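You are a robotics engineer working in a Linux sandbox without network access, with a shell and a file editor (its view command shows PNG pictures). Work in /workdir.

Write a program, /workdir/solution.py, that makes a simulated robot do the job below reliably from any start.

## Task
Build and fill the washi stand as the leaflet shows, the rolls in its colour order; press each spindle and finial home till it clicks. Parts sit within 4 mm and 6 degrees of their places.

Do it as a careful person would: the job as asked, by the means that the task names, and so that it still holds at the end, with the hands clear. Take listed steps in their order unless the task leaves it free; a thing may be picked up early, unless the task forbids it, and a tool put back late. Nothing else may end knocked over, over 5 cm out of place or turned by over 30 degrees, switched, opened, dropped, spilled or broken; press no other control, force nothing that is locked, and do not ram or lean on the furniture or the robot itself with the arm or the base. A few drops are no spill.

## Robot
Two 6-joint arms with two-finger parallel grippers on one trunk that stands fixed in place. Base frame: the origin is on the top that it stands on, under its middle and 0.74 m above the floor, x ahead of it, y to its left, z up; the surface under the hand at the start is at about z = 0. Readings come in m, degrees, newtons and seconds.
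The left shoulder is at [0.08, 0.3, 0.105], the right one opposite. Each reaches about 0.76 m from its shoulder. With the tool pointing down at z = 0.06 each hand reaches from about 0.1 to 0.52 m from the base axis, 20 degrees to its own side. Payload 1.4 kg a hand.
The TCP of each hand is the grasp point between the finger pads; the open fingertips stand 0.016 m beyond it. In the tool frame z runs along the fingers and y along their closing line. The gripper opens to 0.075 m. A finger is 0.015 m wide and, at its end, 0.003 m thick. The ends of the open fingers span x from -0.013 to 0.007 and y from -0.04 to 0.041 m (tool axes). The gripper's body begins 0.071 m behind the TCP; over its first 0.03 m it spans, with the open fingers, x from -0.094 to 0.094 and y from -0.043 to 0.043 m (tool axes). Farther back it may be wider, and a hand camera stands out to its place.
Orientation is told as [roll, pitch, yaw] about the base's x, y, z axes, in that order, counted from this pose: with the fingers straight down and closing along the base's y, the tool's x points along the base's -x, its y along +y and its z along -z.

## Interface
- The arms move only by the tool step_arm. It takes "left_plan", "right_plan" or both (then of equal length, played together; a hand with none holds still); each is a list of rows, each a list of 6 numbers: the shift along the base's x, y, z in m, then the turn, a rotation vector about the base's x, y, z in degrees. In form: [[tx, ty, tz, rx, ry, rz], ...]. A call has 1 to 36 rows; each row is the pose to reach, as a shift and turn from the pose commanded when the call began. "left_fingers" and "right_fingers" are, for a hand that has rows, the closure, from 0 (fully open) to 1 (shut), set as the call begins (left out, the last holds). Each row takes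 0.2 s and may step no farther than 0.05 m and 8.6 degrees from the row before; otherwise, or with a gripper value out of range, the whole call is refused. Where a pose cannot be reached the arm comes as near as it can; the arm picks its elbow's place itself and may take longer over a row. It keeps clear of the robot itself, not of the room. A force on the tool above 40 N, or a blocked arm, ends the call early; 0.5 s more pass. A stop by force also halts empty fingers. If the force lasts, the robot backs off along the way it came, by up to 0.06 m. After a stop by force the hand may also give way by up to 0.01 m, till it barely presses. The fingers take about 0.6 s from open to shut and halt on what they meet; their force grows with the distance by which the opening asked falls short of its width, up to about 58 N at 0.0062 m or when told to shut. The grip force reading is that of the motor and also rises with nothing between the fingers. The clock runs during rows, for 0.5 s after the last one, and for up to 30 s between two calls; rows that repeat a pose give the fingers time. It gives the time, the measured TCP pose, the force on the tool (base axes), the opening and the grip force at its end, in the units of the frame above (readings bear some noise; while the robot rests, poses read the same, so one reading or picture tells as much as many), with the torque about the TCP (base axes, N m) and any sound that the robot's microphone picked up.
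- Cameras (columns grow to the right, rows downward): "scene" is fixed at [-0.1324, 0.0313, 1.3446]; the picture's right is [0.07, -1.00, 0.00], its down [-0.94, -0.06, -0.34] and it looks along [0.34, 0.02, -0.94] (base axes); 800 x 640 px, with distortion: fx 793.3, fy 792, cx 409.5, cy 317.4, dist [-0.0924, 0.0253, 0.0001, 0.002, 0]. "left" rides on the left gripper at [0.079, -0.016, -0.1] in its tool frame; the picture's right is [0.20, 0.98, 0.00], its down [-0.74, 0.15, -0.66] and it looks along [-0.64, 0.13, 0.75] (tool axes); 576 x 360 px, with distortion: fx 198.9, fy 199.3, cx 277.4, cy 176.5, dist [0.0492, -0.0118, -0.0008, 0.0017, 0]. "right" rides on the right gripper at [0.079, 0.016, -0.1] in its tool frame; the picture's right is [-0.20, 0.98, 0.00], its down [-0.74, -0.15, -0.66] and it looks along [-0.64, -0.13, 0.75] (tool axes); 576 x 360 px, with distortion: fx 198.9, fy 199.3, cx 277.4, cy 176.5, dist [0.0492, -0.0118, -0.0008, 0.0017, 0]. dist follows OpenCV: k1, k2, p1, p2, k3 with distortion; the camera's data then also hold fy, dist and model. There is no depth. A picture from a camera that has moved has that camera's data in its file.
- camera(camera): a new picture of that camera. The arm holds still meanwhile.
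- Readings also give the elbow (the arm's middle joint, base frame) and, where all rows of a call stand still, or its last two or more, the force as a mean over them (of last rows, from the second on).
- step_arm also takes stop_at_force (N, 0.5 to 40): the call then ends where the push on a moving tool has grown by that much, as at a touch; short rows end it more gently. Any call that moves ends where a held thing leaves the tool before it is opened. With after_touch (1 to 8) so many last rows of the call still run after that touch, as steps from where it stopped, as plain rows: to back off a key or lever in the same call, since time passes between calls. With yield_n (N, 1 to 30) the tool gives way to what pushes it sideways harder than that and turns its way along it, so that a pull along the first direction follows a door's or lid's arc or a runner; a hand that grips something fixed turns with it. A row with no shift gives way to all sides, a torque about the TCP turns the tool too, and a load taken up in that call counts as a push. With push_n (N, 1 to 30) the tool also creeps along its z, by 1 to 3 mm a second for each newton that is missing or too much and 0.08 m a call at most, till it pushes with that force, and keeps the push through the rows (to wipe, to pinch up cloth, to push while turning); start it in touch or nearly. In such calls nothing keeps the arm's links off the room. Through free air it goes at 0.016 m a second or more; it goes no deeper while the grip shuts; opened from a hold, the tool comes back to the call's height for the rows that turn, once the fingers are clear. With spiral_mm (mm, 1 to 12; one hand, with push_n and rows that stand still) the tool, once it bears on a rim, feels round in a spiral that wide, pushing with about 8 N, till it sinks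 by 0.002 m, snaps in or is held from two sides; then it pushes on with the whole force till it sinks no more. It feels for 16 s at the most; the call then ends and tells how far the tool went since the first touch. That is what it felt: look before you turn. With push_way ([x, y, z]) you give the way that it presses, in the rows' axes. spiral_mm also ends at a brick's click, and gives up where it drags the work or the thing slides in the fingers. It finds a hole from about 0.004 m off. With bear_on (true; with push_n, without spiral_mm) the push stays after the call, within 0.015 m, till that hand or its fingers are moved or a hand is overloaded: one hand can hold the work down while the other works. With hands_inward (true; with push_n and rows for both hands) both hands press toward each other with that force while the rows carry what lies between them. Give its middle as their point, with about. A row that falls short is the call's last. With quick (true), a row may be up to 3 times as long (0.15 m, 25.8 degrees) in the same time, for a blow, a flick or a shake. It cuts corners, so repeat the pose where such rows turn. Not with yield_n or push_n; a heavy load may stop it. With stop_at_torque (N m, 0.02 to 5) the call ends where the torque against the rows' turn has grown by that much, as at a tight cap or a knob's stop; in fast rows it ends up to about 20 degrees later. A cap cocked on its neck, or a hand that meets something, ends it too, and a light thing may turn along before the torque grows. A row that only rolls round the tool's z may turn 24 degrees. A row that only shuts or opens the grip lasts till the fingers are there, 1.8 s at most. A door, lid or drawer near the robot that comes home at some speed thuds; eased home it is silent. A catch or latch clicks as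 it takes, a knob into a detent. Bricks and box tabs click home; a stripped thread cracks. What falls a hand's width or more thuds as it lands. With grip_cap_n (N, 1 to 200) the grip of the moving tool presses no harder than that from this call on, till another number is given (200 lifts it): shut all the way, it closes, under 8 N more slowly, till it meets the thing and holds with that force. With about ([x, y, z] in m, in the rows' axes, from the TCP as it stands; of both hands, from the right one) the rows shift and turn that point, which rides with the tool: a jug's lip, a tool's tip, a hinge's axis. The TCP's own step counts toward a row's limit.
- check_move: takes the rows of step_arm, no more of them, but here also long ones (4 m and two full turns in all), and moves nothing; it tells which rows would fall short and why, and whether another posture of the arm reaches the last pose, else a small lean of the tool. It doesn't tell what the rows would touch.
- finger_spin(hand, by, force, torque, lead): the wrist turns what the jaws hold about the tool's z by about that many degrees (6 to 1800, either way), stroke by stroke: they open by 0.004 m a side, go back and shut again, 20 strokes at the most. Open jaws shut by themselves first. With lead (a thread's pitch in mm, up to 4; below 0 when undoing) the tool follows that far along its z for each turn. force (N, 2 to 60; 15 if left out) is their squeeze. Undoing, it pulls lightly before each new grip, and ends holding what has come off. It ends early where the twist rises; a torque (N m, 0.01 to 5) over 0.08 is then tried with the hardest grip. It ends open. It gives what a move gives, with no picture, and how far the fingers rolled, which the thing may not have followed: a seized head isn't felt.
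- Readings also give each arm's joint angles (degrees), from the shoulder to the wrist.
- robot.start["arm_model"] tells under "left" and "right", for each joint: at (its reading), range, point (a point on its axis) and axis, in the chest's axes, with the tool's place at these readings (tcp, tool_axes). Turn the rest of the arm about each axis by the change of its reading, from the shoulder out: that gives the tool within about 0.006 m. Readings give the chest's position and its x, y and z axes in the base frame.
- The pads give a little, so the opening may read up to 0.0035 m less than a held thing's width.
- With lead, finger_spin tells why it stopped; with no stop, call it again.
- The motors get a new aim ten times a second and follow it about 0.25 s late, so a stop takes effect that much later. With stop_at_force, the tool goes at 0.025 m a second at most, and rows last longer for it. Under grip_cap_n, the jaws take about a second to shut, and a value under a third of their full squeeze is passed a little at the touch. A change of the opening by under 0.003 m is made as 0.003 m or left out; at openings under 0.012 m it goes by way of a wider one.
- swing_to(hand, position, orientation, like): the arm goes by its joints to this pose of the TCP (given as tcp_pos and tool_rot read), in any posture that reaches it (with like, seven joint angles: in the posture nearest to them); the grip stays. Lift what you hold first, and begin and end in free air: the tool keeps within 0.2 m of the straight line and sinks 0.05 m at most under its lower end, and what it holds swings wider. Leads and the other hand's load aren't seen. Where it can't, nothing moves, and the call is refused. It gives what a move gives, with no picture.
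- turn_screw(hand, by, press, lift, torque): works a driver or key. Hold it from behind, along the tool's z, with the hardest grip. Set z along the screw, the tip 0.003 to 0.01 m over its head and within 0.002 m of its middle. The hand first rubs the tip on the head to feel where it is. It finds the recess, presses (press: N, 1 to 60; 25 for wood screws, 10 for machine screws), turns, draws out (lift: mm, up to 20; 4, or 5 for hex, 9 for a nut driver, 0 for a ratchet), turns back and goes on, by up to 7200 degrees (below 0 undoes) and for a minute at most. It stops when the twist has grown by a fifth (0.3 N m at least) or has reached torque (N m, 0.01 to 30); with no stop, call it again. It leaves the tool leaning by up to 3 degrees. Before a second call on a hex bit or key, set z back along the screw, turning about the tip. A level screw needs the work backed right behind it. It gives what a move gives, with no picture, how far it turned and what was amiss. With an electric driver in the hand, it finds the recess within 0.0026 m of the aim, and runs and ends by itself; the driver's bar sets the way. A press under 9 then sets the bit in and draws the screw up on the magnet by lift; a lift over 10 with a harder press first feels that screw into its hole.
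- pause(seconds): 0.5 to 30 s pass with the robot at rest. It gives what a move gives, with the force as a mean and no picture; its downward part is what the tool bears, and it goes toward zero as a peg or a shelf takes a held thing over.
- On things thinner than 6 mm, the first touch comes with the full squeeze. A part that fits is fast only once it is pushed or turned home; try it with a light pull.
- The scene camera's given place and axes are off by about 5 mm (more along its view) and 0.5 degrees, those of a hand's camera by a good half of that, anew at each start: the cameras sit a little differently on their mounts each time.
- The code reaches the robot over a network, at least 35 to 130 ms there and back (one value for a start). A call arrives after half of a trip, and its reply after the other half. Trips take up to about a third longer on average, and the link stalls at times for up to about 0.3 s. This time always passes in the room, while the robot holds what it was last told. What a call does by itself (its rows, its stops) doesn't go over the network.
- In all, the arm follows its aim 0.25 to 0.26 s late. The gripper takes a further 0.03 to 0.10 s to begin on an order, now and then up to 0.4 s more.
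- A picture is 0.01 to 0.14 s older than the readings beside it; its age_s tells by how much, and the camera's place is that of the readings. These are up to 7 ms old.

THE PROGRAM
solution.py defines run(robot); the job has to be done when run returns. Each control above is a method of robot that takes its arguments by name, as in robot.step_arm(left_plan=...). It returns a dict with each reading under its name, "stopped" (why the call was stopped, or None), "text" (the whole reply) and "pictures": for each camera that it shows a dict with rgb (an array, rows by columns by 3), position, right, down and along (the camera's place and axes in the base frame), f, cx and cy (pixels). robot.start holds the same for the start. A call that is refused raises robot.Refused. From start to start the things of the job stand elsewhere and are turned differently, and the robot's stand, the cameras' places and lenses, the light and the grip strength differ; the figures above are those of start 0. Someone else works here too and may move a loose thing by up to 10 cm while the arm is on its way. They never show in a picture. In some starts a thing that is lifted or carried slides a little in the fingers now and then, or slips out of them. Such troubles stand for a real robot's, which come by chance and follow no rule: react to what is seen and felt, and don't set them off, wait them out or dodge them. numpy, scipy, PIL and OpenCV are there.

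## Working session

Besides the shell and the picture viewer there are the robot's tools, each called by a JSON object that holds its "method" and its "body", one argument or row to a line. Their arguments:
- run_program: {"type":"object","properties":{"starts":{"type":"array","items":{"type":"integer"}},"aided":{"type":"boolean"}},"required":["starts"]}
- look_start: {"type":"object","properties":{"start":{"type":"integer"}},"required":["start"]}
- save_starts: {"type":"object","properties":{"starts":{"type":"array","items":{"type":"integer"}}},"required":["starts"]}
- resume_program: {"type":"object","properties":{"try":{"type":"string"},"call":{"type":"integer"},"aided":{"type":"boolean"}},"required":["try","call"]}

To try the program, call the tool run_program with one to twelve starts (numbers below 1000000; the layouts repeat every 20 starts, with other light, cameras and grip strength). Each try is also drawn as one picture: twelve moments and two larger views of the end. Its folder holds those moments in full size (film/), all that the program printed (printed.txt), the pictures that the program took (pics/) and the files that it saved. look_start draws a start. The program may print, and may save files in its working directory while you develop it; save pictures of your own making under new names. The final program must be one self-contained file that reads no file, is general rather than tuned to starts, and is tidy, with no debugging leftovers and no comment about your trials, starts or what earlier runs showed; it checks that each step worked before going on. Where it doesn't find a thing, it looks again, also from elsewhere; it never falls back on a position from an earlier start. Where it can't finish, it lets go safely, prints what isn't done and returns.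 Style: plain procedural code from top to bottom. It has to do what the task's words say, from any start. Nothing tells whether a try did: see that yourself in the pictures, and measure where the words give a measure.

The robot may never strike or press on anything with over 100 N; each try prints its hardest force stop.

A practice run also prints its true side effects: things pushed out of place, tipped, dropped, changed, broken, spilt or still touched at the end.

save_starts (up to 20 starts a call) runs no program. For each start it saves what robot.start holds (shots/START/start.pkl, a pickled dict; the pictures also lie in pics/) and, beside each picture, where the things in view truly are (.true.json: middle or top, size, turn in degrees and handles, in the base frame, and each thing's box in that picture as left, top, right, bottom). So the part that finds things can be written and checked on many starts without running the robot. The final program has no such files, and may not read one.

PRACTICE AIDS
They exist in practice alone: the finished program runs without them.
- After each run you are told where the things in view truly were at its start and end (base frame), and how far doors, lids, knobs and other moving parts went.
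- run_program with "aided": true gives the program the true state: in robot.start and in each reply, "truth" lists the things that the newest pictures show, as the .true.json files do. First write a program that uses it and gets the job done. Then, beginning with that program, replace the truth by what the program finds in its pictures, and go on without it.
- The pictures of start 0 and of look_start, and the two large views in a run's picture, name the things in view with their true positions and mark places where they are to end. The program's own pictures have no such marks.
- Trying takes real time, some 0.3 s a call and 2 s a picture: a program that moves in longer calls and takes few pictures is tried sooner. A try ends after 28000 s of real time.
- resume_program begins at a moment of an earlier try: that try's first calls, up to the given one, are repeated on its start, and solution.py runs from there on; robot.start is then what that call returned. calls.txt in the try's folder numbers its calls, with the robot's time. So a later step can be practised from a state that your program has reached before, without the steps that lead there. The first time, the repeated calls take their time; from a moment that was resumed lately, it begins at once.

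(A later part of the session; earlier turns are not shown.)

```bash
cd /workdir && wc -l src/*.py dev/*.py && cat src/10_geometry.py
```

```text
  261 src/10_geometry.py
  249 src/20_edges.py
  136 src/30_arms.py
  237 src/35_finding.py
  140 src/40_motion.py
   93 dev/ba.py
   21 dev/cam.py
   30 dev/e2.py
    7 dev/ed.py
   23 dev/errfit.py
   15 dev/fing.py
   66 dev/fing2.py
   57 dev/fit0.py
   65 dev/kin.py
   17 dev/load.py
   17 dev/rec.py
   19 dev/shim.py
   17 dev/t1.py
   19 dev/t2.py
   18 dev/t3.py
   17 dev/t4.py
   37 dev/x1.py
   29 dev/x2.py
 1590 total
"""Build and fill the washi tape stand.

The scene camera finds the board and the loose parts.  Each hand camera is fitted to the
edges of the board and the stand, which also teaches the program how far the arm's readings
are off.  Every part is then looked at, picked, measured in the fingers, steered over its
seat by eye, put on and checked.  Units are metres, radians where not said otherwise;
poses are 4 x 4 matrices.
"""
import cv2
import numpy as np
from scipy.spatial import ConvexHull
from scipy.spatial.transform import Rotation

# ---------------------------------------------------------------- the job and its things

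SPINDLES = ['short', 'medium', 'tall']          # from the robot's left to its right
ROLLS = {'short': ['pink', 'red'],              # the leaflet's colour order, bottom first
         'medium': ['orange', 'yellow', 'green'],
         'tall': ['teal', 'blue', 'purple', 'black', 'white']}
FINIALS = {'short': 'finial 1', 'medium': 'finial 2', 'tall': 'finial 3'}

MAT_TOP, RACK_TOP, BASE_TOP = 0.007, 0.023, 0.029
BOARD_HALF, RACK_HALF, BASE_HALF = (0.16, 0.34), (0.0225, 0.105), (0.042, 0.12)
MAT_RIM, RACK_AHEAD, BASE_AHEAD, LEAFLET_AHEAD = 0.0047, 0.105, -0.075, 0.172
HOLE_AT = {'short': 0.078, 'medium': 0.0, 'tall': -0.078}
TENON_R = {'short': 0.005, 'medium': 0.0065, 'tall': 0.008}
BODY = {'short': 0.036, 'medium': 0.051, 'tall': 0.081}
TENON, STUD, STUD_R, SPINDLE_R = 0.015, 0.008, 0.005, 0.0127
ROLL_R, ROLL_BORE, ROLL_H = 0.0214, 0.0145, 0.015
FINIAL_R, FINIAL_H = 0.017, 0.023

# Each part is turned about its z axis.  Sections: (from z, to z, radius there, radius there).
SECTIONS = {'roll': [(-ROLL_H / 2, ROLL_H / 2, ROLL_R, ROLL_R)],
            'finial': [(0, 0.016, FINIAL_R, FINIAL_R), (0.016, FINIAL_H, FINIAL_R, 0.008)]}
for size in SPINDLES:
    SECTIONS[size] = [(-TENON, 0, TENON_R[size], TENON_R[size]),
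                      (0, BODY[size], SPINDLE_R, SPINDLE_R),
                      (BODY[size], BODY[size] + STUD, STUD_R, STUD_R)]

# ---------------------------------------------------------------- the robot

SIDE, OTHER = {'left': 1, 'right': -1}, {'left': 'right', 'right': 'left'}
UPPER_ARM, FOREARM, WRIST, HAND, CRANK, ELBOW_BEND = 0.264, 0.2522, 0.0741, 0.1662, 0.044, 0.2403
JOINT_LOW = np.radians([-148, -88, 2, -88, -88, -118])
JOINT_HIGH = np.radians([148, 118, 175, 88, 88, 118])
FULL_OPENING, CAMERA_R = 0.075, 0.022
TOOL_DOWN = np.diag([-1.0, 1.0, -1.0])
# A finger's outline as its camera sees it, in the tool frame with y counted from the pad.
FINGER_FRONT = np.array([(6.2, 1.8, 19), (6.2, 7.5, -11.3), (6.2, 24, -50.5)]) / 1000
FINGER_BACK = np.array([(-5, -0.5, 16), (-52, 2.2, -36.5)]) / 1000

UP = np.array([0.0, 0.0, 1.0])


class Failed(Exception):
    """A step did not work; the text says why."""


# ---------------------------------------------------------------- poses

def unit(v):
    return v / (np.linalg.norm(v, axis=-1, keepdims=True) + 1e-12)


def turn(vector):
    vector = np.array(vector, float)
    return Rotation.from_rotvec(vector.reshape(-1, 3)).as_matrix().reshape(vector.shape + (3,))


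def turn_of(matrix):
    return Rotation.from_matrix(matrix[..., :3, :3]).as_rotvec()


def spin(axis, angle):
    return turn(np.multiply.outer(angle, np.eye(3)[axis]))


def frame(position, axes=np.eye(3)):
    position, axes = np.asarray(position, float), np.asarray(axes, float)
    pose = np.zeros(np.broadcast_shapes(position.shape[:-1], axes.shape[:-2]) + (4, 4))
    pose[..., :3, :3], pose[..., :3, 3], pose[..., 3, 3] = axes, position, 1
    return pose


def frame_along(position, axis):
    x = unit(np.cross(axis, [0, 1, 0] if abs(axis[1]) < 0.8 else [1, 0, 0]))
    return frame(position, np.column_stack([x, np.cross(unit(axis), x), unit(axis)]))


def inverse(pose):
    return np.linalg.inv(pose)


def place(pose, points):
    """Points given in a frame (or in a stack of frames), in the world."""
    points = np.asarray(points, float)
    if pose.ndim == 2:
        return points @ pose[:3, :3].T + pose[:3, 3]
    return points @ np.swapaxes(pose[..., :3, :3], -1, -2) + pose[..., None, :3, 3]


def raised(pose, height):
    return frame(np.multiply.outer(height, UP)) @ pose


def nudge(step, pivot):
    """The motion that turns by step[:3] about the pivot and then shifts by step[3:]."""
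    axes = turn(step[:3])
    return frame(pivot - axes @ pivot + step[3:], axes)


def difference(pose, other):
    """The step that nudges the other pose, about its own origin, onto this one."""
    return np.r_[turn_of(pose[:3, :3] @ other[:3, :3].T), pose[:3, 3] - other[:3, 3]]


def tool_axes(heading, tilt):
    """Fingers down, camera behind them; then tilted so that they point along the heading."""
    return spin(2, heading) @ spin(1, -np.asarray(tilt, float)) @ TOOL_DOWN


# ---------------------------------------------------------------- arm kinematics

def arm_chain(hand, joints):
    """The tool's pose, and the shoulder, elbow and the two wrist points."""
    swing, shoulder, elbow, pitch, yaw, roll = np.moveaxis(joints, -1, 0)
    plane = spin(2, swing)
    points = [np.array([0.06, 0.3 * SIDE[hand], 0.105]) + 0.02 * plane[..., 0]]
    for length, slope in [(UPPER_ARM, shoulder), (FOREARM, shoulder + elbow - ELBOW_BEND),
                          (WRIST, shoulder + elbow + pitch)]:
        link = plane @ spin(1, slope)
        points.append(points[-1] + length * link[..., 2])
    axes = link @ spin(0, -yaw) @ spin(2, roll)
    tool = frame(points[-1] + HAND * axes[..., 2] + CRANK * axes[..., 0], axes)
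    return tool, np.stack(points, -2)


def arm_joints(hand, tool):
    """Joint angles for a tool pose; the elbow comes out straight where it is too far."""
    x, z = tool[..., :3, 0], tool[..., :3, 2]
    wrist = tool[..., :3, 3] - HAND * z - CRANK * x - [0.06, 0.3 * SIDE[hand], 0.105]
    swing = np.arctan2(wrist[..., 1], wrist[..., 0])
    plane = spin(2, swing)
    yaw = np.arcsin(np.clip((z * plane[..., 1]).sum(-1), -1, 1))
    slope = np.arctan2((z * plane[..., 0]).sum(-1), z[..., 2]) % (2 * np.pi)
    out = np.hypot(wrist[..., 0], wrist[..., 1]) - 0.02 - WRIST * np.sin(slope)
    up = wrist[..., 2] - WRIST * np.cos(slope)
    bend = np.arccos(np.clip((out**2 + up**2 - UPPER_ARM**2 - FOREARM**2)
                             / (2 * UPPER_ARM * FOREARM), -1, 1))
    shoulder = np.arctan2(out, up) - np.arctan2(FOREARM * np.sin(bend),
                                                UPPER_ARM + FOREARM * np.cos(bend))
    unrolled = (plane @ spin(1, slope))[..., 0]
    roll = np.arctan2((x * np.cross(z, unrolled)).sum(-1), (x * unrolled).sum(-1))
    elbow = bend + ELBOW_BEND
    return np.stack([swing, shoulder, elbow, slope - shoulder - elbow, yaw, roll], -1)


def joint_room(joints):
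    """Degrees left to the nearest joint limit or to a nearly straight elbow."""
    room = np.minimum(joints - JOINT_LOW, JOINT_HIGH - joints).min(-1)
    return np.degrees(np.minimum(room, joints[..., 2] - ELBOW_BEND - 0.3))


# ---------------------------------------------------------------- solids
# A solid is ('hull', planes) or ('tube', pose, from z, to z, radius, bore radius).

def hull(points):
    return ('hull', np.unique(ConvexHull(points).equations.round(9), axis=0))


def box(pose, low, high):
    return hull(place(pose, [(x, y, z) for x in (low[0], high[0]) for y in (low[1], high[1])
                             for z in (low[2], high[2])]))


def slab(pose, half, top):
    return box(pose, (-half[0], -half[1], -0.05), (half[0], half[1], top))


def rod(start, end, radius):
    return ('tube', frame_along(start, end - start), 0, np.linalg.norm(end - start), radius, 0)


def kind_of(name):
    return name if name in SPINDLES else 'finial' if name in FINIALS.values() else 'roll'


def part_solids(name, pose):
    bore = ROLL_BORE if kind_of(name) == 'roll' else 0
    solids = []
    for z0, z1, r0, r1 in SECTIONS[kind_of(name)]:
        steps = 1 if r0 == r1 else 3
        for k in range(1, steps + 1):
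            solids.append(('tube', pose, z0, z0 + (z1 - z0) * k / steps,
                           r0 + (r1 - r0) * k / steps, bore))
    return solids


def distance_to(points, solids):
    """For each point, how far it lies outside the nearest solid (never too much)."""
    nearest = np.full(points.shape[:-1], 1.0)
    for solid in solids:
        if solid[0] == 'hull':
            gap = (points @ solid[1][:, :3].T + solid[1][:, 3]).max(-1)
        else:
            _, pose, z0, z1, radius, _ = solid
            local = (points - pose[:3, 3]) @ pose[:3, :3]
            across = np.hypot(local[..., 0], local[..., 1]) - radius
            along = np.maximum(z0 - local[..., 2], local[..., 2] - z1)
            gap = np.where((across > 0) & (along > 0), np.hypot(across, along),
                           np.maximum(across, along))
        nearest = np.minimum(nearest, gap)
    return nearest


def stretch_within(start, way, radius):
    """From where to where rays run within a radius of the z axis."""
    a = (way[:, :2]**2).sum(1) + 1e-12
    middle = -(start[:, :2] * way[:, :2]).sum(1) / a
    half = np.sqrt(np.maximum(middle**2 - ((start[:, :2]**2).sum(1) - radius**2) / a, 0))
    return middle - half, middle + half


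def hidden(points, eye, solids, grow):
    """Which points the solids, grown by so much, hide from the eye."""
    covered = np.zeros(len(points), bool)
    for solid in solids:
        if solid[0] == 'hull':
            outside = points @ solid[1][:, :3].T + solid[1][:, 3] - grow
            rate = (eye - points) @ solid[1][:, :3].T + 1e-12
            enter = np.where(rate < 0, -outside / rate, 0).max(1, initial=0)
            leave = np.where(rate > 0, -outside / rate, 1).min(1, initial=1)
            covered |= enter < leave
            continue
        _, pose, z0, z1, radius, bore = solid
        start, way = (points - pose[:3, 3]) @ pose[:3, :3], (eye - points) @ pose[:3, :3]
        ends = (np.array([[z0 - grow], [z1 + grow]]) - start[:, 2]) / (way[:, 2] + 1e-12)
        first, last = stretch_within(start, way, radius + grow)
        enter = np.maximum(np.maximum(ends.min(0), first), 0)
        leave = np.minimum(np.minimum(ends.max(0), last), 1)
        first, last = stretch_within(start, way, max(bore - grow, 0) if bore else 0)
        covered |= (enter < leave) & ((enter < first) | (leave > last))
    return covered


def gripper_pieces(opening):
    """Corners of the convex pieces of fingers and palm, in the tool frame."""
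    tip = [(6.5, 0, 19), (6.5, 2.5, 19), (-5, 0, 16), (-5, 2.5, 16)]
    middle = [(6.5, 0, -11), (6.5, 7.5, -11), (-28, 0, -11), (-28, 4, -11)]
    knee = [(6.5, 0, -51), (6.5, 25, -51), (-64, 0, -51), (-64, 12, -51)]
    root = [(6.5, 0, -70), (6.5, 25, -70), (-94, 0, -66), (-94, 20, -66)]
    pieces = [(np.array(a + b) / 1000 + [0, opening / 2, 0]) * [1, side, 1] for side in (1, -1)
              for a, b in [(tip, middle), (middle, knee), (knee, root)]]
    palm = [(x, y, z) for x in (-94, 6.5) for y in (-47, 47) for z in (-59, -105)]
    return pieces + [np.array(palm) / 1000]


def gripper_solids(tool, opening):
    return [hull(place(tool, piece)) for piece in gripper_pieces(opening)]
```

```bash
cd /workdir && cat src/20_edges.py
```

```text
# ---------------------------------------------------------------- outlines
# An outline is an array of rows: a point on an edge, the step to the next such point, and
# the way into the wood.  The longer that last is, up to 1, the more the edge is sought as a
# border of wood rather than as any change of colour.

def line(start, end, wood=np.zeros(3)):
    start, end = np.asarray(start, float), np.asarray(end, float)
    count = max(int(np.linalg.norm(end - start) / 0.0015), 2)
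    points = start + np.outer((np.arange(count) + 0.5) / count, end - start)
    return np.stack(np.broadcast_arrays(points, (end - start) / count, wood), 1)


def circle(centre, radius):
    count = max(int(radius * 5000), 16)
    angle = np.arange(count) * 2 * np.pi / count
    out = radius * np.column_stack([np.cos(angle), np.sin(angle), 0 * angle])
    return np.stack([out + centre, np.cross(UP, out) * 2 * np.pi / count, 0 * out], 1)


def rectangle(half, height, wood_inside=0):
    corners = np.array([(1, 1, 1), (-1, 1, 1), (-1, -1, 1), (1, -1, 1)]) * [*half, height]
    return np.vstack([line(a, b, wood_inside * np.cross(UP, unit(b - a)))
                      for a, b in zip(corners, np.roll(corners, -1, 0))])


def carried(pose, outline):
    return outline @ pose[:3, :3].T + np.outer([1, 0, 0], pose[:3, 3])


def part_outline(name, pose, eye, wood=0.0):
    """A roll's rims and flanks, or another part's silhouette, as seen from the eye."""
    eye = place(inverse(pose), eye)
    toward = unit(eye * [1, 1, 0])
    edges = []
    for z0, z1, r0, r1 in SECTIONS[kind_of(name)]:
        pieces = [circle(z0 * UP, r0), circle(z1 * UP, r1)]
        graze = (r0 + (r1 - r0) * (eye[2] - z0) / (z1 - z0)) / (np.hypot(*eye[:2]) + 1e-9)
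        for side in (1, -1) if abs(graze) < 1 else ():
            out = graze * toward + side * np.sqrt(1 - graze**2) * np.cross(UP, toward)
            pieces.append(line(r0 * out + z0 * UP, r1 * out + z1 * UP))
        edges.append(np.vstack(pieces))
        edges[-1][:, 2] = wood * unit(UP * (z0 + z1) / 2 - edges[-1][:, 0])
    edges = np.vstack(edges)
    if kind_of(name) == 'roll':
        return carried(pose, np.vstack([edges, circle(UP * np.sign(eye[2]) * ROLL_H / 2, ROLL_BORE)]))
    behind = edges[:, 0] + 0.1 * unit(edges[:, 0] - eye)
    return carried(pose, edges[~hidden(behind, eye, part_solids(name, np.eye(4)), -0.0003)])


def board_outline(board):
    mat = rectangle(np.subtract(BOARD_HALF, MAT_RIM), MAT_TOP, -1)
    rack = np.vstack([rectangle(RACK_HALF, height, 1) for height in (MAT_TOP + 0.001, RACK_TOP)])
    return carried(board, np.vstack([mat, carried(frame([RACK_AHEAD, 0, 0]), rack)]))


def base_outline(base):
    holes = [circle([0, HOLE_AT[size], BASE_TOP], TENON_R[size] + 0.0002) for size in SPINDLES]
    return carried(base, np.vstack([rectangle(BASE_HALF, BASE_TOP)] + holes))


# ---------------------------------------------------------------- pictures

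def slopes_of(image):
    return cv2.Sobel(image, -1, 1, 0) / 8, cv2.Sobel(image, -1, 0, 1) / 8


def with_wood(view, wood):
    """The view with this map of where the wood is."""
    rise = np.dstack(slopes_of(wood))
    rise /= np.maximum(np.linalg.norm(rise, axis=-1, keepdims=True), 0.04)
    return dict(view, wood=wood, grain=np.dstack([view['grain'][..., :2], rise]))


def make_view(name, picture):
    """A picture with its camera's pose, smoothed colours and the direction of its edges."""
    left, _, right = np.linalg.svd(np.column_stack(
        [picture['right'], picture['down'], picture['along']]))
    image = cv2.GaussianBlur(picture['rgb'].astype(np.float32), (0, 0), 0.6)
    du, dv = slopes_of(image)
    uu, uv, vv = (du * du).sum(-1), (du * dv).sum(-1), (dv * dv).sum(-1)
    level = np.linalg.norm(image, axis=-1) + 60
    weight = np.minimum(np.sqrt(uu + vv) / level / 0.05, 1) / (uu + vv + 1e-6)
    view = {'name': name, 'camera': frame(picture['position'], left @ right), 'image': image,
            'grain': np.dstack([(uu - vv) * weight, 2 * uv * weight]), 'blockers': [],
            'focal': np.array([picture['f'], picture.get('fy', picture['f'])]),
            'centre': np.array([picture['cx'], picture['cy']]),
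            'lens': np.array(picture.get('dist', np.zeros(5)), float)}
    return with_wood(view, image @ np.float32([1, 0.2, -1.2]) / level)


def project(view, points):
    local = (points - view['camera'][:3, 3]) @ view['camera'][:3, :3]
    x, y = np.moveaxis(local[..., :2] / np.maximum(local[..., 2:], 1e-3), -1, 0)
    k1, k2, p1, p2, k3 = view['lens']
    r2 = np.minimum(x * x + y * y, 3.2)
    gain = 1 + k1 * r2 + k2 * r2**2 + k3 * r2**3
    bent = np.stack([x * gain + 2 * p1 * x * y + p2 * (r2 + 2 * x * x),
                     y * gain + 2 * p2 * x * y + p1 * (r2 + 2 * y * y)], -1)
    return bent * view['focal'] + view['centre']


def point_at(view, pixel, height):
    """Where the ray through a pixel meets a level plane."""
    flat = (np.asarray(pixel, float) - view['centre']) / view['focal']
    straight = cv2.undistortPoints(flat.reshape(1, 1, 2), np.eye(3), view['lens']).ravel()
    ray, eye = view['camera'][:3, :3] @ np.r_[straight, 1], view['camera'][:3, 3]
    return eye + ray * (height - eye[2]) / min(ray[2], -1e-3)


def in_picture(view, points):
    pixels, (height, width) = project(view, points), view['image'].shape[:2]
    ahead = (points - view['camera'][:3, 3]) @ view['camera'][:3, 2] > 0.02
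    return ahead & (pixels > 3).all(-1) & (pixels < (width - 4, height - 4)).all(-1)


def sample(image, pixels):
    """The image's values at a table of pixel positions."""
    pixels = pixels.astype(np.float32)
    return cv2.remap(image, pixels[..., 0], pixels[..., 1], cv2.INTER_LINEAR,
                     borderMode=cv2.BORDER_REPLICATE)


def visible_edges(view, outline, solids):
    """The stretches of an outline that can be seen, thinned to a point every few pixels."""
    outline = outline[in_picture(view, outline[:, 0])]
    pixels = project(view, outline[:, 0])
    length = np.linalg.norm(project(view, outline[:, 0] + outline[:, 1]) - pixels, axis=1)
    outline = outline[np.diff(np.floor(np.cumsum(np.minimum(length / 2.5, 1))), prepend=0) > 0]
    eye = view['camera'][:3, 3]
    return outline[~hidden(outline[:, 0], eye, solids, -0.0002)
                   & ~hidden(outline[:, 0], eye, view['blockers'], 0.0015)]


def as_seen(view, edges):
    """Pixels and normals of edge points, and on which side of each the wood is, if any."""
    pixels = project(view, edges[:, 0])
    normals = unit(project(view, edges[:, 0] + 0.1 * edges[:, 1]) - pixels)[:, ::-1] * [-1, 1]
    into_wood = project(view, edges[:, 0] + 0.001 * edges[:, 2]) - pixels
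    return pixels, normals, np.sign((into_wood * normals).sum(1)) * np.linalg.norm(edges[:, 2], axis=1)


def grain_wanted(normals, wood):
    """What the picture's grain should be at edge points."""
    doubled = np.column_stack([normals[:, 0]**2 - normals[:, 1]**2, 2 * normals.prod(1)])
    return np.hstack([doubled * (1 - np.abs(wood))[:, None], normals * wood[:, None]]).astype(np.float32)


def pixel_slopes(view, points, pivot):
    """How the points' pixels follow a nudge about the pivot."""
    motions = [np.cross(axis, points - pivot) for axis in np.eye(3)] + list(np.eye(3))
    return np.stack([project(view, points + 1e-5 * motion) - project(view, points)
                     for motion in motions], -1) / 1e-5


def edge_offsets(view, pixels, normals, wood, reach):
    """How far along each normal the picture has an edge, and how plain that edge is."""
    steps = np.arange(-reach - 1, reach + 1.01, 0.5)
    across = pixels[:, None] + steps[:, None] * normals[:, None]
    along = normals[:, None, ::-1] * [1, -1]
    colours, woods = (sum(sample(view[layer], across + k * along) for k in (-1, 0, 1)) / 3
                      for layer in ('image', 'wood'))
    change = np.linalg.norm(colours[:, 2:] - colours[:, :-2], axis=-1)
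    change /= np.linalg.norm(colours, axis=-1).mean(1, keepdims=True) + 60
    change = (1 - np.abs(wood))[:, None] * change + wood[:, None] * (woods[:, 2:] - woods[:, :-2])
    inner = change[:, 1:-1]
    peaks = (inner >= change[:, :-2]) & (inner >= change[:, 2:])
    merit = peaks * np.minimum(inner, 0.12) * np.exp(-(steps[2:-2] / (0.85 * reach))**2)
    best, rows = merit.argmax(1), np.arange(len(pixels))
    before, top, after = (change[rows, best + k] for k in range(3))
    between = 0.25 * np.clip((before - after) / np.minimum(before - 2 * top + after, -1e-9), -1, 1)
    return steps[best + 2] + between, np.clip((top * peaks.any(1) - 0.015) / 0.04, 0, 1)


def rough_fit(view, edges, pivot, spread):
    """Search the nudges within the spread for the one that lays most edges on the picture's."""
    edges = edges[::len(edges) // 300 + 1]
    pixels, normals, wood = as_seen(view, edges)
    wanted = grain_wanted(normals, wood).ravel() / len(edges)
    slopes = pixel_slopes(view, edges[:, 0], pivot) @ np.linalg.cholesky(spread)
    span = np.sqrt((slopes**2).sum((1, 2)).mean())
    chance = np.random.default_rng(0)
    tries = np.vstack([np.zeros(6), 1.2 * chance.normal(size=(int(min(100 * span**1.5, 8000)), 6))])
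    for stage in range(int(np.clip(span, 4, 9))):
        blur = np.clip(span * 0.25 * 0.7**stage, 0.7, 4)
        grain = cv2.GaussianBlur(view['grain'], (0, 0), blur) * np.hypot(1, 0.6 * blur)
        moved = pixels + (tries @ slopes.reshape(-1, 6).T).reshape(len(tries), -1, 2)
        merit = sample(grain, moved).reshape(len(tries), -1) @ wanted - 0.002 * (tries**2).sum(1)
        best = tries[np.argsort(-merit)[:20]]
        # New tries scatter least in the directions that shift the picture most.
        stiffness = np.einsum('nik,nil->kl', slopes, slopes) / len(edges) / blur**2 + 3 * np.eye(6)
        scatter = chance.multivariate_normal(np.zeros(6), np.linalg.inv(stiffness), 600)
        tries = np.vstack([best, np.repeat(best, 30, 0) + scatter * chance.random((600, 1))])
    return np.linalg.cholesky(spread) @ best[0]


def fit(view, edges_after, pivot, spread):
    """Nudge a model, within a spread (a covariance), till its edges lie on the picture's.

    edges_after(motion) gives the model's visible edges after a motion.  The result has that
    motion, its step, what the picture tells about the step (an information matrix), the
    number of edge points and the share of them that the picture bears out.
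    """
    step, edges = np.zeros(6), edges_after(np.eye(4))
    result = {'motion': np.eye(4), 'step': step, 'told': np.zeros((6, 6)), 'count': 0, 'share': 0, 'merit': 0}
    if len(edges) < 12:
        return result
    step = rough_fit(view, edges, pivot, spread)
    for reach in (2.5, 1.5):
        start = nudge(step, pivot)
        edges = edges_after(start)
        if len(edges) < 12:
            return result
        edges = carried(inverse(start), edges)
        for _ in range(4):
            moved = carried(nudge(step, pivot), edges)
            pixels, normals, wood = as_seen(view, moved)
            offsets, plain = edge_offsets(view, pixels, normals, wood, reach)
            weights = plain / (1 + (offsets / (0.45 * reach))**2)**2
            rows = np.einsum('nik,ni->nk', pixel_slopes(view, moved[:, 0], pivot + step[3:]), normals)
            told = rows.T @ (weights[:, None] * rows)
            step = np.linalg.solve(told + np.linalg.inv(spread),
                                   told @ step + rows.T @ (weights * offsets))
    return {'motion': nudge(step, pivot), 'step': step, 'told': told, 'count': len(edges),
            'share': np.mean((plain > 0.3) & (np.abs(offsets) < 0.8)),
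            'merit': (sample(view['grain'], pixels[None])[0] * grain_wanted(normals, wood)).sum(1).mean()}


def spread_of(degrees, millimetres, axes=np.eye(3)):
    """A covariance of turns and shifts about and along the given axes."""
    spread = np.zeros((6, 6))
    spread[:3, :3] = axes @ np.diag(np.radians(np.broadcast_to(degrees, 3))**2) @ axes.T
    spread[3:, 3:] = axes @ np.diag((np.broadcast_to(millimetres, 3) / 1000)**2) @ axes.T
    return spread


def middle_of(name, pose):
    sections = SECTIONS[kind_of(name)]
    return place(pose, UP * (sections[0][0] + sections[-1][1]) / 2)


def fit_part(view, name, pose, spread, solids, wood=0.0, pivot=None):
    """Fit one part among other solids; the result also has its pose."""
    def edges_after(motion):
        outline = part_outline(name, motion @ pose, view['camera'][:3, 3], wood)
        return visible_edges(view, outline, part_solids(name, motion @ pose) + solids)
    result = fit(view, edges_after, middle_of(name, pose) if pivot is None else pivot, spread)
    return dict(result, pose=result['motion'] @ pose)
```

```bash
cd /workdir && cat src/30_arms.py src/40_motion.py
```

```text
# ---------------------------------------------------------------- what is known

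world = {'board': None, 'base': None, 'parts': {}, 'fitted': [], 'grey': {}}
arms = {}

# An arm's errors: joint zeros, tool turn and shift, foot shift and sag, which stay, and the
# play of the joints and the tool, which changes with every move.
LASTING = np.r_[np.radians([1, 1.5, 1.5, 2.5, 2.5, 2.5, 0.4, 0.4, 0.4]), [0.008] * 6, 0.02, 0.02]
PASSING = np.r_[np.radians([0.15, 0.15, 0.2, 0.3, 0.3, 0.3]), [0.0008] * 3]


def take_readings(reply):
    for hand in SIDE:
        if hand + '_tcp_pos' not in reply:
            continue
        axes = Rotation.from_euler('xyz', reply[hand + '_tool_rot'], degrees=True).as_matrix()
        read = frame(reply[hand + '_tcp_pos'], axes @ TOOL_DOWN)
        joints = arm_joints(hand, read)
        arm = arms.setdefault(hand, {
            'joints': joints, 'errors': np.zeros(len(LASTING) + len(PASSING)),
            'doubt': np.diag(np.r_[LASTING, PASSING]**2), 'mount': None, 'holds': None})
        kept = np.ones(len(arm['errors']))
        kept[len(LASTING):] = np.exp(-np.abs(joints - arm['joints']).max() / 0.1 - 0.05)
        fresh = (1 - kept**2) * np.r_[LASTING, PASSING]**2
        arm.update(read=read, joints=joints, opening=reply[hand + '_width'],
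                   errors=arm['errors'] * kept,
                   doubt=arm['doubt'] * np.outer(kept, kept) + np.diag(fresh))
    return reply


def true_tool(hand, joints=None, errors=None):
    """Where the tool truly is when the joints read like this (left out: now)."""
    joints = arms[hand]['joints'] if joints is None else joints
    errors = arms[hand]['errors'] if errors is None else errors
    zeros, twist, shift, foot, sag, play, slack = np.split(errors, [6, 9, 12, 15, 17, 23])
    points = arm_chain(hand, joints)[1][..., :2]
    levers = np.linalg.norm(points[..., -1:, :] - points[..., :2, :], axis=-1) - 0.25
    tool = arm_chain(hand, joints + zeros + play + (sag * levers) @ np.eye(6)[1:3])[0]
    return frame(foot + slack) @ tool @ frame(shift, turn(twist))


def joints_for(hand, tool):
    """The joint readings at which the tool truly has this pose."""
    joints = arm_joints(hand, tool)
    for _ in range(4):
        joints = arm_joints(hand, tool @ inverse(true_tool(hand, joints))
                            @ arm_chain(hand, joints)[0])
    return joints


def seat_of(size):
    """The pose of a spindle that is home in the base."""
    return world['base'] @ frame([0, HOLE_AT[size], BASE_TOP])


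def held_parts():
    return [arm['holds'][0] for arm in arms.values() if arm['holds']]


def table_solids(but=()):
    """The board with its rack, the base and the parts that are not in a hand."""
    solids = [slab(world['board'], BOARD_HALF, MAT_TOP), slab(world['base'], BASE_HALF, BASE_TOP),
              slab(world['board'] @ frame([RACK_AHEAD, 0, 0]), RACK_HALF, RACK_TOP)]
    for name, pose in world['parts'].items():
        if name not in but and name not in held_parts():
            solids += part_solids(name, pose)
    return solids


def furniture():
    """The leaflet, the camera mast and the arms' feet."""
    leaflet = [(LEAFLET_AHEAD + x, y, z) for y in (-0.24, 0.24)
               for x, z in [(-0.003, 0), (0.138, 0.27), (0.3, 0.27), (0.3, 0)]]
    feet = [rod(np.array([0.06, y, 0]), np.array([0.06, y, 0.14]), 0.048) for y in (0.3, -0.3)]
    return feet + [hull(place(world['board'], leaflet)), rod(0 * UP, 0.04 * UP, 0.05),
                   rod(0 * UP, 0.09 * UP, 0.04), rod(0 * UP, np.array([-0.1, 0, 0.7]), 0.03)]


def arm_solids(hand):
    tool = true_tool(hand)
    links = arm_chain(hand, arm_joints(hand, tool))[1]
    return ([rod(a - 0.04 * unit(b - a), b + 0.04 * unit(b - a), 0.045) for a, b in zip(links, links[1:])]
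            + [box(tool, (-0.097, -0.065, -0.19), (0.01, 0.065, 0.02)),
               box(tool, (0, -0.04, -0.135), (0.11, 0.04, -0.08))])


def fit_mount(view, hand):
    """The camera's true pose on the tool, from the outline of the fingers in its picture."""
    given = inverse(arms[hand]['read']) @ view['camera']
    chains = [(chain + [0, arms[hand]['opening'] / 2, 0]) * [1, side, 1]
              for side in (1, -1) for chain in (FINGER_FRONT, FINGER_BACK)]
    outline = np.vstack([line(a, b)[2:-2] for chain in chains for a, b in zip(chain, chain[1:])])
    result = fit(dict(view, camera=given), lambda motion: carried(motion, outline),
                 given[:3, 3], spread_of(0.3, 3))
    return inverse(result['motion']) @ given, result['share']


def settle_view(view, hand):
    """Fit a hand camera's picture to the board and the stand, and learn from the misfit."""
    arm = arms[hand]

    def aim():
        view['tool'] = true_tool(hand)
        view['camera'] = view['tool'] @ arm['mount']
        view['blockers'] = (gripper_solids(view['tool'], arm['opening']) + furniture()
                            + arm_solids(OTHER[hand]))
        if arm['holds']:
            view['blockers'] += part_solids(arm['holds'][0], view['tool'] @ arm['holds'][1])

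    aim()
    tool, eye = view['tool'], view['camera'][:3, 3]
    slopes = np.column_stack([difference(true_tool(hand, errors=arm['errors'] + 1e-5 * row), tool)
                              for row in np.eye(len(arm['errors']))]) / 1e-5
    spread = slopes @ arm['doubt'] @ slopes.T
    outline = np.vstack([board_outline(world['board']), stand_outline(eye)])
    solids = table_solids()

    def edges_after(motion):
        back = inverse(motion)
        moved = dict(view, camera=back @ view['camera'], blockers=[])
        edges = carried(motion, visible_edges(moved, outline, solids))
        return edges[~hidden(edges[:, 0], eye, view['blockers'], 0.0015)]

    result = fit(view, edges_after, tool[:3, 3], spread)
    view['settled'] = result['share'] > 0.5 and result['count'] > 60
    view['result'] = result
    if view['settled']:
        step = difference(inverse(result['motion']) @ tool, tool)
        gain = arm['doubt'] @ slopes.T @ np.linalg.inv(spread)
        left_over = np.linalg.inv(np.linalg.inv(spread) + result['told'] / 2)
        arm['errors'] = arm['errors'] + gain @ step
        arm['doubt'] = arm['doubt'] - gain @ (spread - left_over) @ gain.T
        aim()
    return view


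# ---------------------------------------------------------------- keeping clear

def skin(corners, spacing):
    """Points spread over the surface of a convex piece."""
    points = []
    for triangle in corners[ConvexHull(corners).simplices]:
        count = int(np.linalg.norm(triangle - triangle[[1, 2, 0]], axis=1).max() / 0.002) + 1
        points += [np.array([a, b, count - a - b]) @ triangle / count
                   for a in range(count + 1) for b in range(count + 1 - a)]
    kept, points = list(corners), np.array(points)
    gaps = np.linalg.norm(points[:, None] - corners, axis=-1).min(1)
    while gaps.max() > spacing:
        kept.append(points[gaps.argmax()])
        gaps = np.minimum(gaps, np.linalg.norm(points - kept[-1], axis=1))
    return np.array(kept)


FINGER_SKIN = np.vstack([skin(piece, spacing) for piece, spacing
                         in zip(gripper_pieces(0), (0.005, 0.011, 0.016))])
PALM_SKIN = skin(gripper_pieces(0)[-1], 0.018)


def hand_balls(hand, opening, holds=None):
    """The hand, its camera and what it holds, as balls (x, y, z, radius) in the tool frame."""
    finger = FINGER_SKIN + [0, opening / 2, 0]
    points = np.vstack([finger, finger * [1, -1, 1], PALM_SKIN])
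    if holds:
        rims = [circle(z * UP, r)[::6, 0] for z0, z1, r0, r1 in SECTIONS[kind_of(holds[0])]
                for z, r in zip(np.linspace(z0, z1, 4), np.linspace(r0, r1, 4))]
        points = np.vstack([points, place(holds[1], np.vstack(rims))])
    camera = np.array([0.086, -0.017 * SIDE[hand], -0.106])
    stalk = [np.r_[point, 0.01] for point in np.linspace([0, 0, -0.1], camera, 5)]
    motor = [(-CRANK, 0, z, 0.04) for z in (-0.12, -0.15, -0.18)]
    return np.vstack([np.column_stack([points, np.zeros(len(points))]), stalk, motor,
                      np.r_[camera, CAMERA_R]])


def room_solids(hand):
    """The table and all that a hand has to keep clear of beside the things of the job."""
    table = ('hull', np.array([[0, 0, 1.0, 0]]))
    return [table] + furniture() + arm_solids(OTHER[hand])


def clearance(hand, tools, balls, solids):
    """For each tool pose, the least gap between the hand or its forearm and the solids."""
    links = arm_chain(hand, arm_joints(hand, tools))[1]
    forearm = np.concatenate([np.linspace(links[:, 1], links[:, 2], 6, axis=1), links[:, 3:]], 1)
    points = np.concatenate([place(tools, balls[:, :3]), forearm], 1)
    return (distance_to(points, solids) - np.r_[balls[:, 3], [0.045] * 7]).min(1)


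# ---------------------------------------------------------------- moving

def step(robot, hand, poses, **options):
    """Take a hand through poses, given as it would read them."""
    read = arms[hand]['read']
    rows = [np.r_[pose[:3, 3] - read[:3, 3], np.degrees(difference(pose, read)[:3])].tolist()
            for pose in poses]
    return take_readings(robot.step_arm(**{hand + '_plan': rows}, **options))


def set_fingers(robot, hand, opening, force=200):
    return step(robot, hand, [arms[hand]['read']], grip_cap_n=force,
                **{hand + '_fingers': float(np.clip(1 - opening / FULL_OPENING, 0, 1))})


def in_strides(poses, stride):
    """So few of a dense run of poses that no row is longer than the stride or 8 degrees."""
    turns = np.linalg.norm(turn_of(poses[1:, :3, :3] @ np.swapaxes(poses[:-1, :3, :3], 1, 2)), axis=1)
    shifts = np.linalg.norm(np.diff(poses[:, :3, 3], axis=0), axis=1)
    run = np.r_[0, np.cumsum(np.maximum(shifts / stride, turns / np.radians(7.5)))]
    count = int(run[-1]) + 1
    return poses[np.abs(run[:, None] - np.linspace(0, run[-1], count + 1)[1:]).argmin(0)]


def through(corners, count):
    return np.vstack([np.linspace(a, b, count) for a, b in zip(corners, corners[1:])])


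def route(hand, goal):
    """Joint angles to pass on a way to the goal that keeps clear of everything."""
    arm = arms[hand]
    start, end = arm_joints(hand, true_tool(hand)), arm_joints(hand, goal)
    balls = hand_balls(hand, arm['opening'], arm['holds'])
    solids = table_solids() + room_solids(hand)
    ends = np.array([true_tool(hand), goal])
    at_ends = clearance(hand, ends, balls, solids) - 0.003
    lift, chance = np.radians([0, -1, 0, 0, 0, 0]), np.random.default_rng(0)
    ways = [[start, start + a * lift, end + b * lift, end]
            for a in (0, 6, 12, 20, 30) for b in (0, 6, 12, 20, 30)]
    for scatter in chance.normal(size=(150, 6)) * [0.4, 0.3, 0.4, 0.4, 0.4, 0.4]:
        middle = np.clip((start + end) / 2 + 15 * lift + scatter, JOINT_LOW + 0.1, JOINT_HIGH - 0.1)
        ways.append([start, start + 8 * lift, middle, end + 8 * lift, end])
    ways.sort(key=lambda way: np.linalg.norm(np.diff(way, axis=0), axis=1).sum())
    for margin in (0.03, 0.015):
        for way in ways:
            tools = in_strides(arm_chain(hand, through(way, 100))[0], 0.02)
            away = np.linalg.norm(tools[:, None, :3, 3] - ends[:, :3, 3], axis=-1)
            needed = np.minimum((at_ends + 0.15 * away).min(1), margin)
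            if all((clearance(hand, tools[k::3], balls, solids) > needed[k::3]).all()
                   for k in range(min(3, len(tools)))):
                return way
    raise Failed(f'the {hand} arm has no clear way')


def travel(robot, hand, goal):
    """Take a hand through free air to a pose."""
    tools = arm_chain(hand, through(route(hand, goal), 200))[0]
    joints = np.clip(joints_for(hand, tools), JOINT_LOW + 0.01, JOINT_HIGH - 0.01)
    poses = in_strides(arm_chain(hand, joints)[0], 0.04)
    for first in range(0, len(poses), 36):
        reply = step(robot, hand, poses[first:first + 36])
        if reply['stopped']:
            raise Failed(f"the {hand} arm was stopped: {reply['stopped']}")


def glide(robot, hand, goal, stride=0.02, **options):
    """Take a hand straight to a pose."""
    read = arms[hand]['read']
    change = difference(arm_chain(hand, joints_for(hand, goal))[0], read)
    count = int(max(np.linalg.norm(change[3:]) / stride, np.linalg.norm(change[:3]) / 0.1)) + 1
    return step(robot, hand, [nudge(change * (k + 1) / count, read[:3, 3]) @ read
                              for k in range(min(count, 36))], **options)


def settle(robot, hand, goal, within=0.001, tries=6):
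    """Correct a hand's pose till the soft joints have brought it to the goal."""
    for _ in range(tries):
        off = difference(goal, true_tool(hand))
        if np.linalg.norm(off[3:] * [1, 1, 0.6]) < within and np.linalg.norm(off[:3]) < 0.02:
            return
        glide(robot, hand, goal)


def parked(hand):
    """A drawn-in pose, swung away from the stand."""
    swing = SIDE[hand] * np.clip(0.3 + 3 * SIDE[hand] * world['board'][1, 3], 0, 0.9)
    return arm_chain(hand, np.r_[swing, np.radians([-28, 118, 72, 0, 0])])[0]
```

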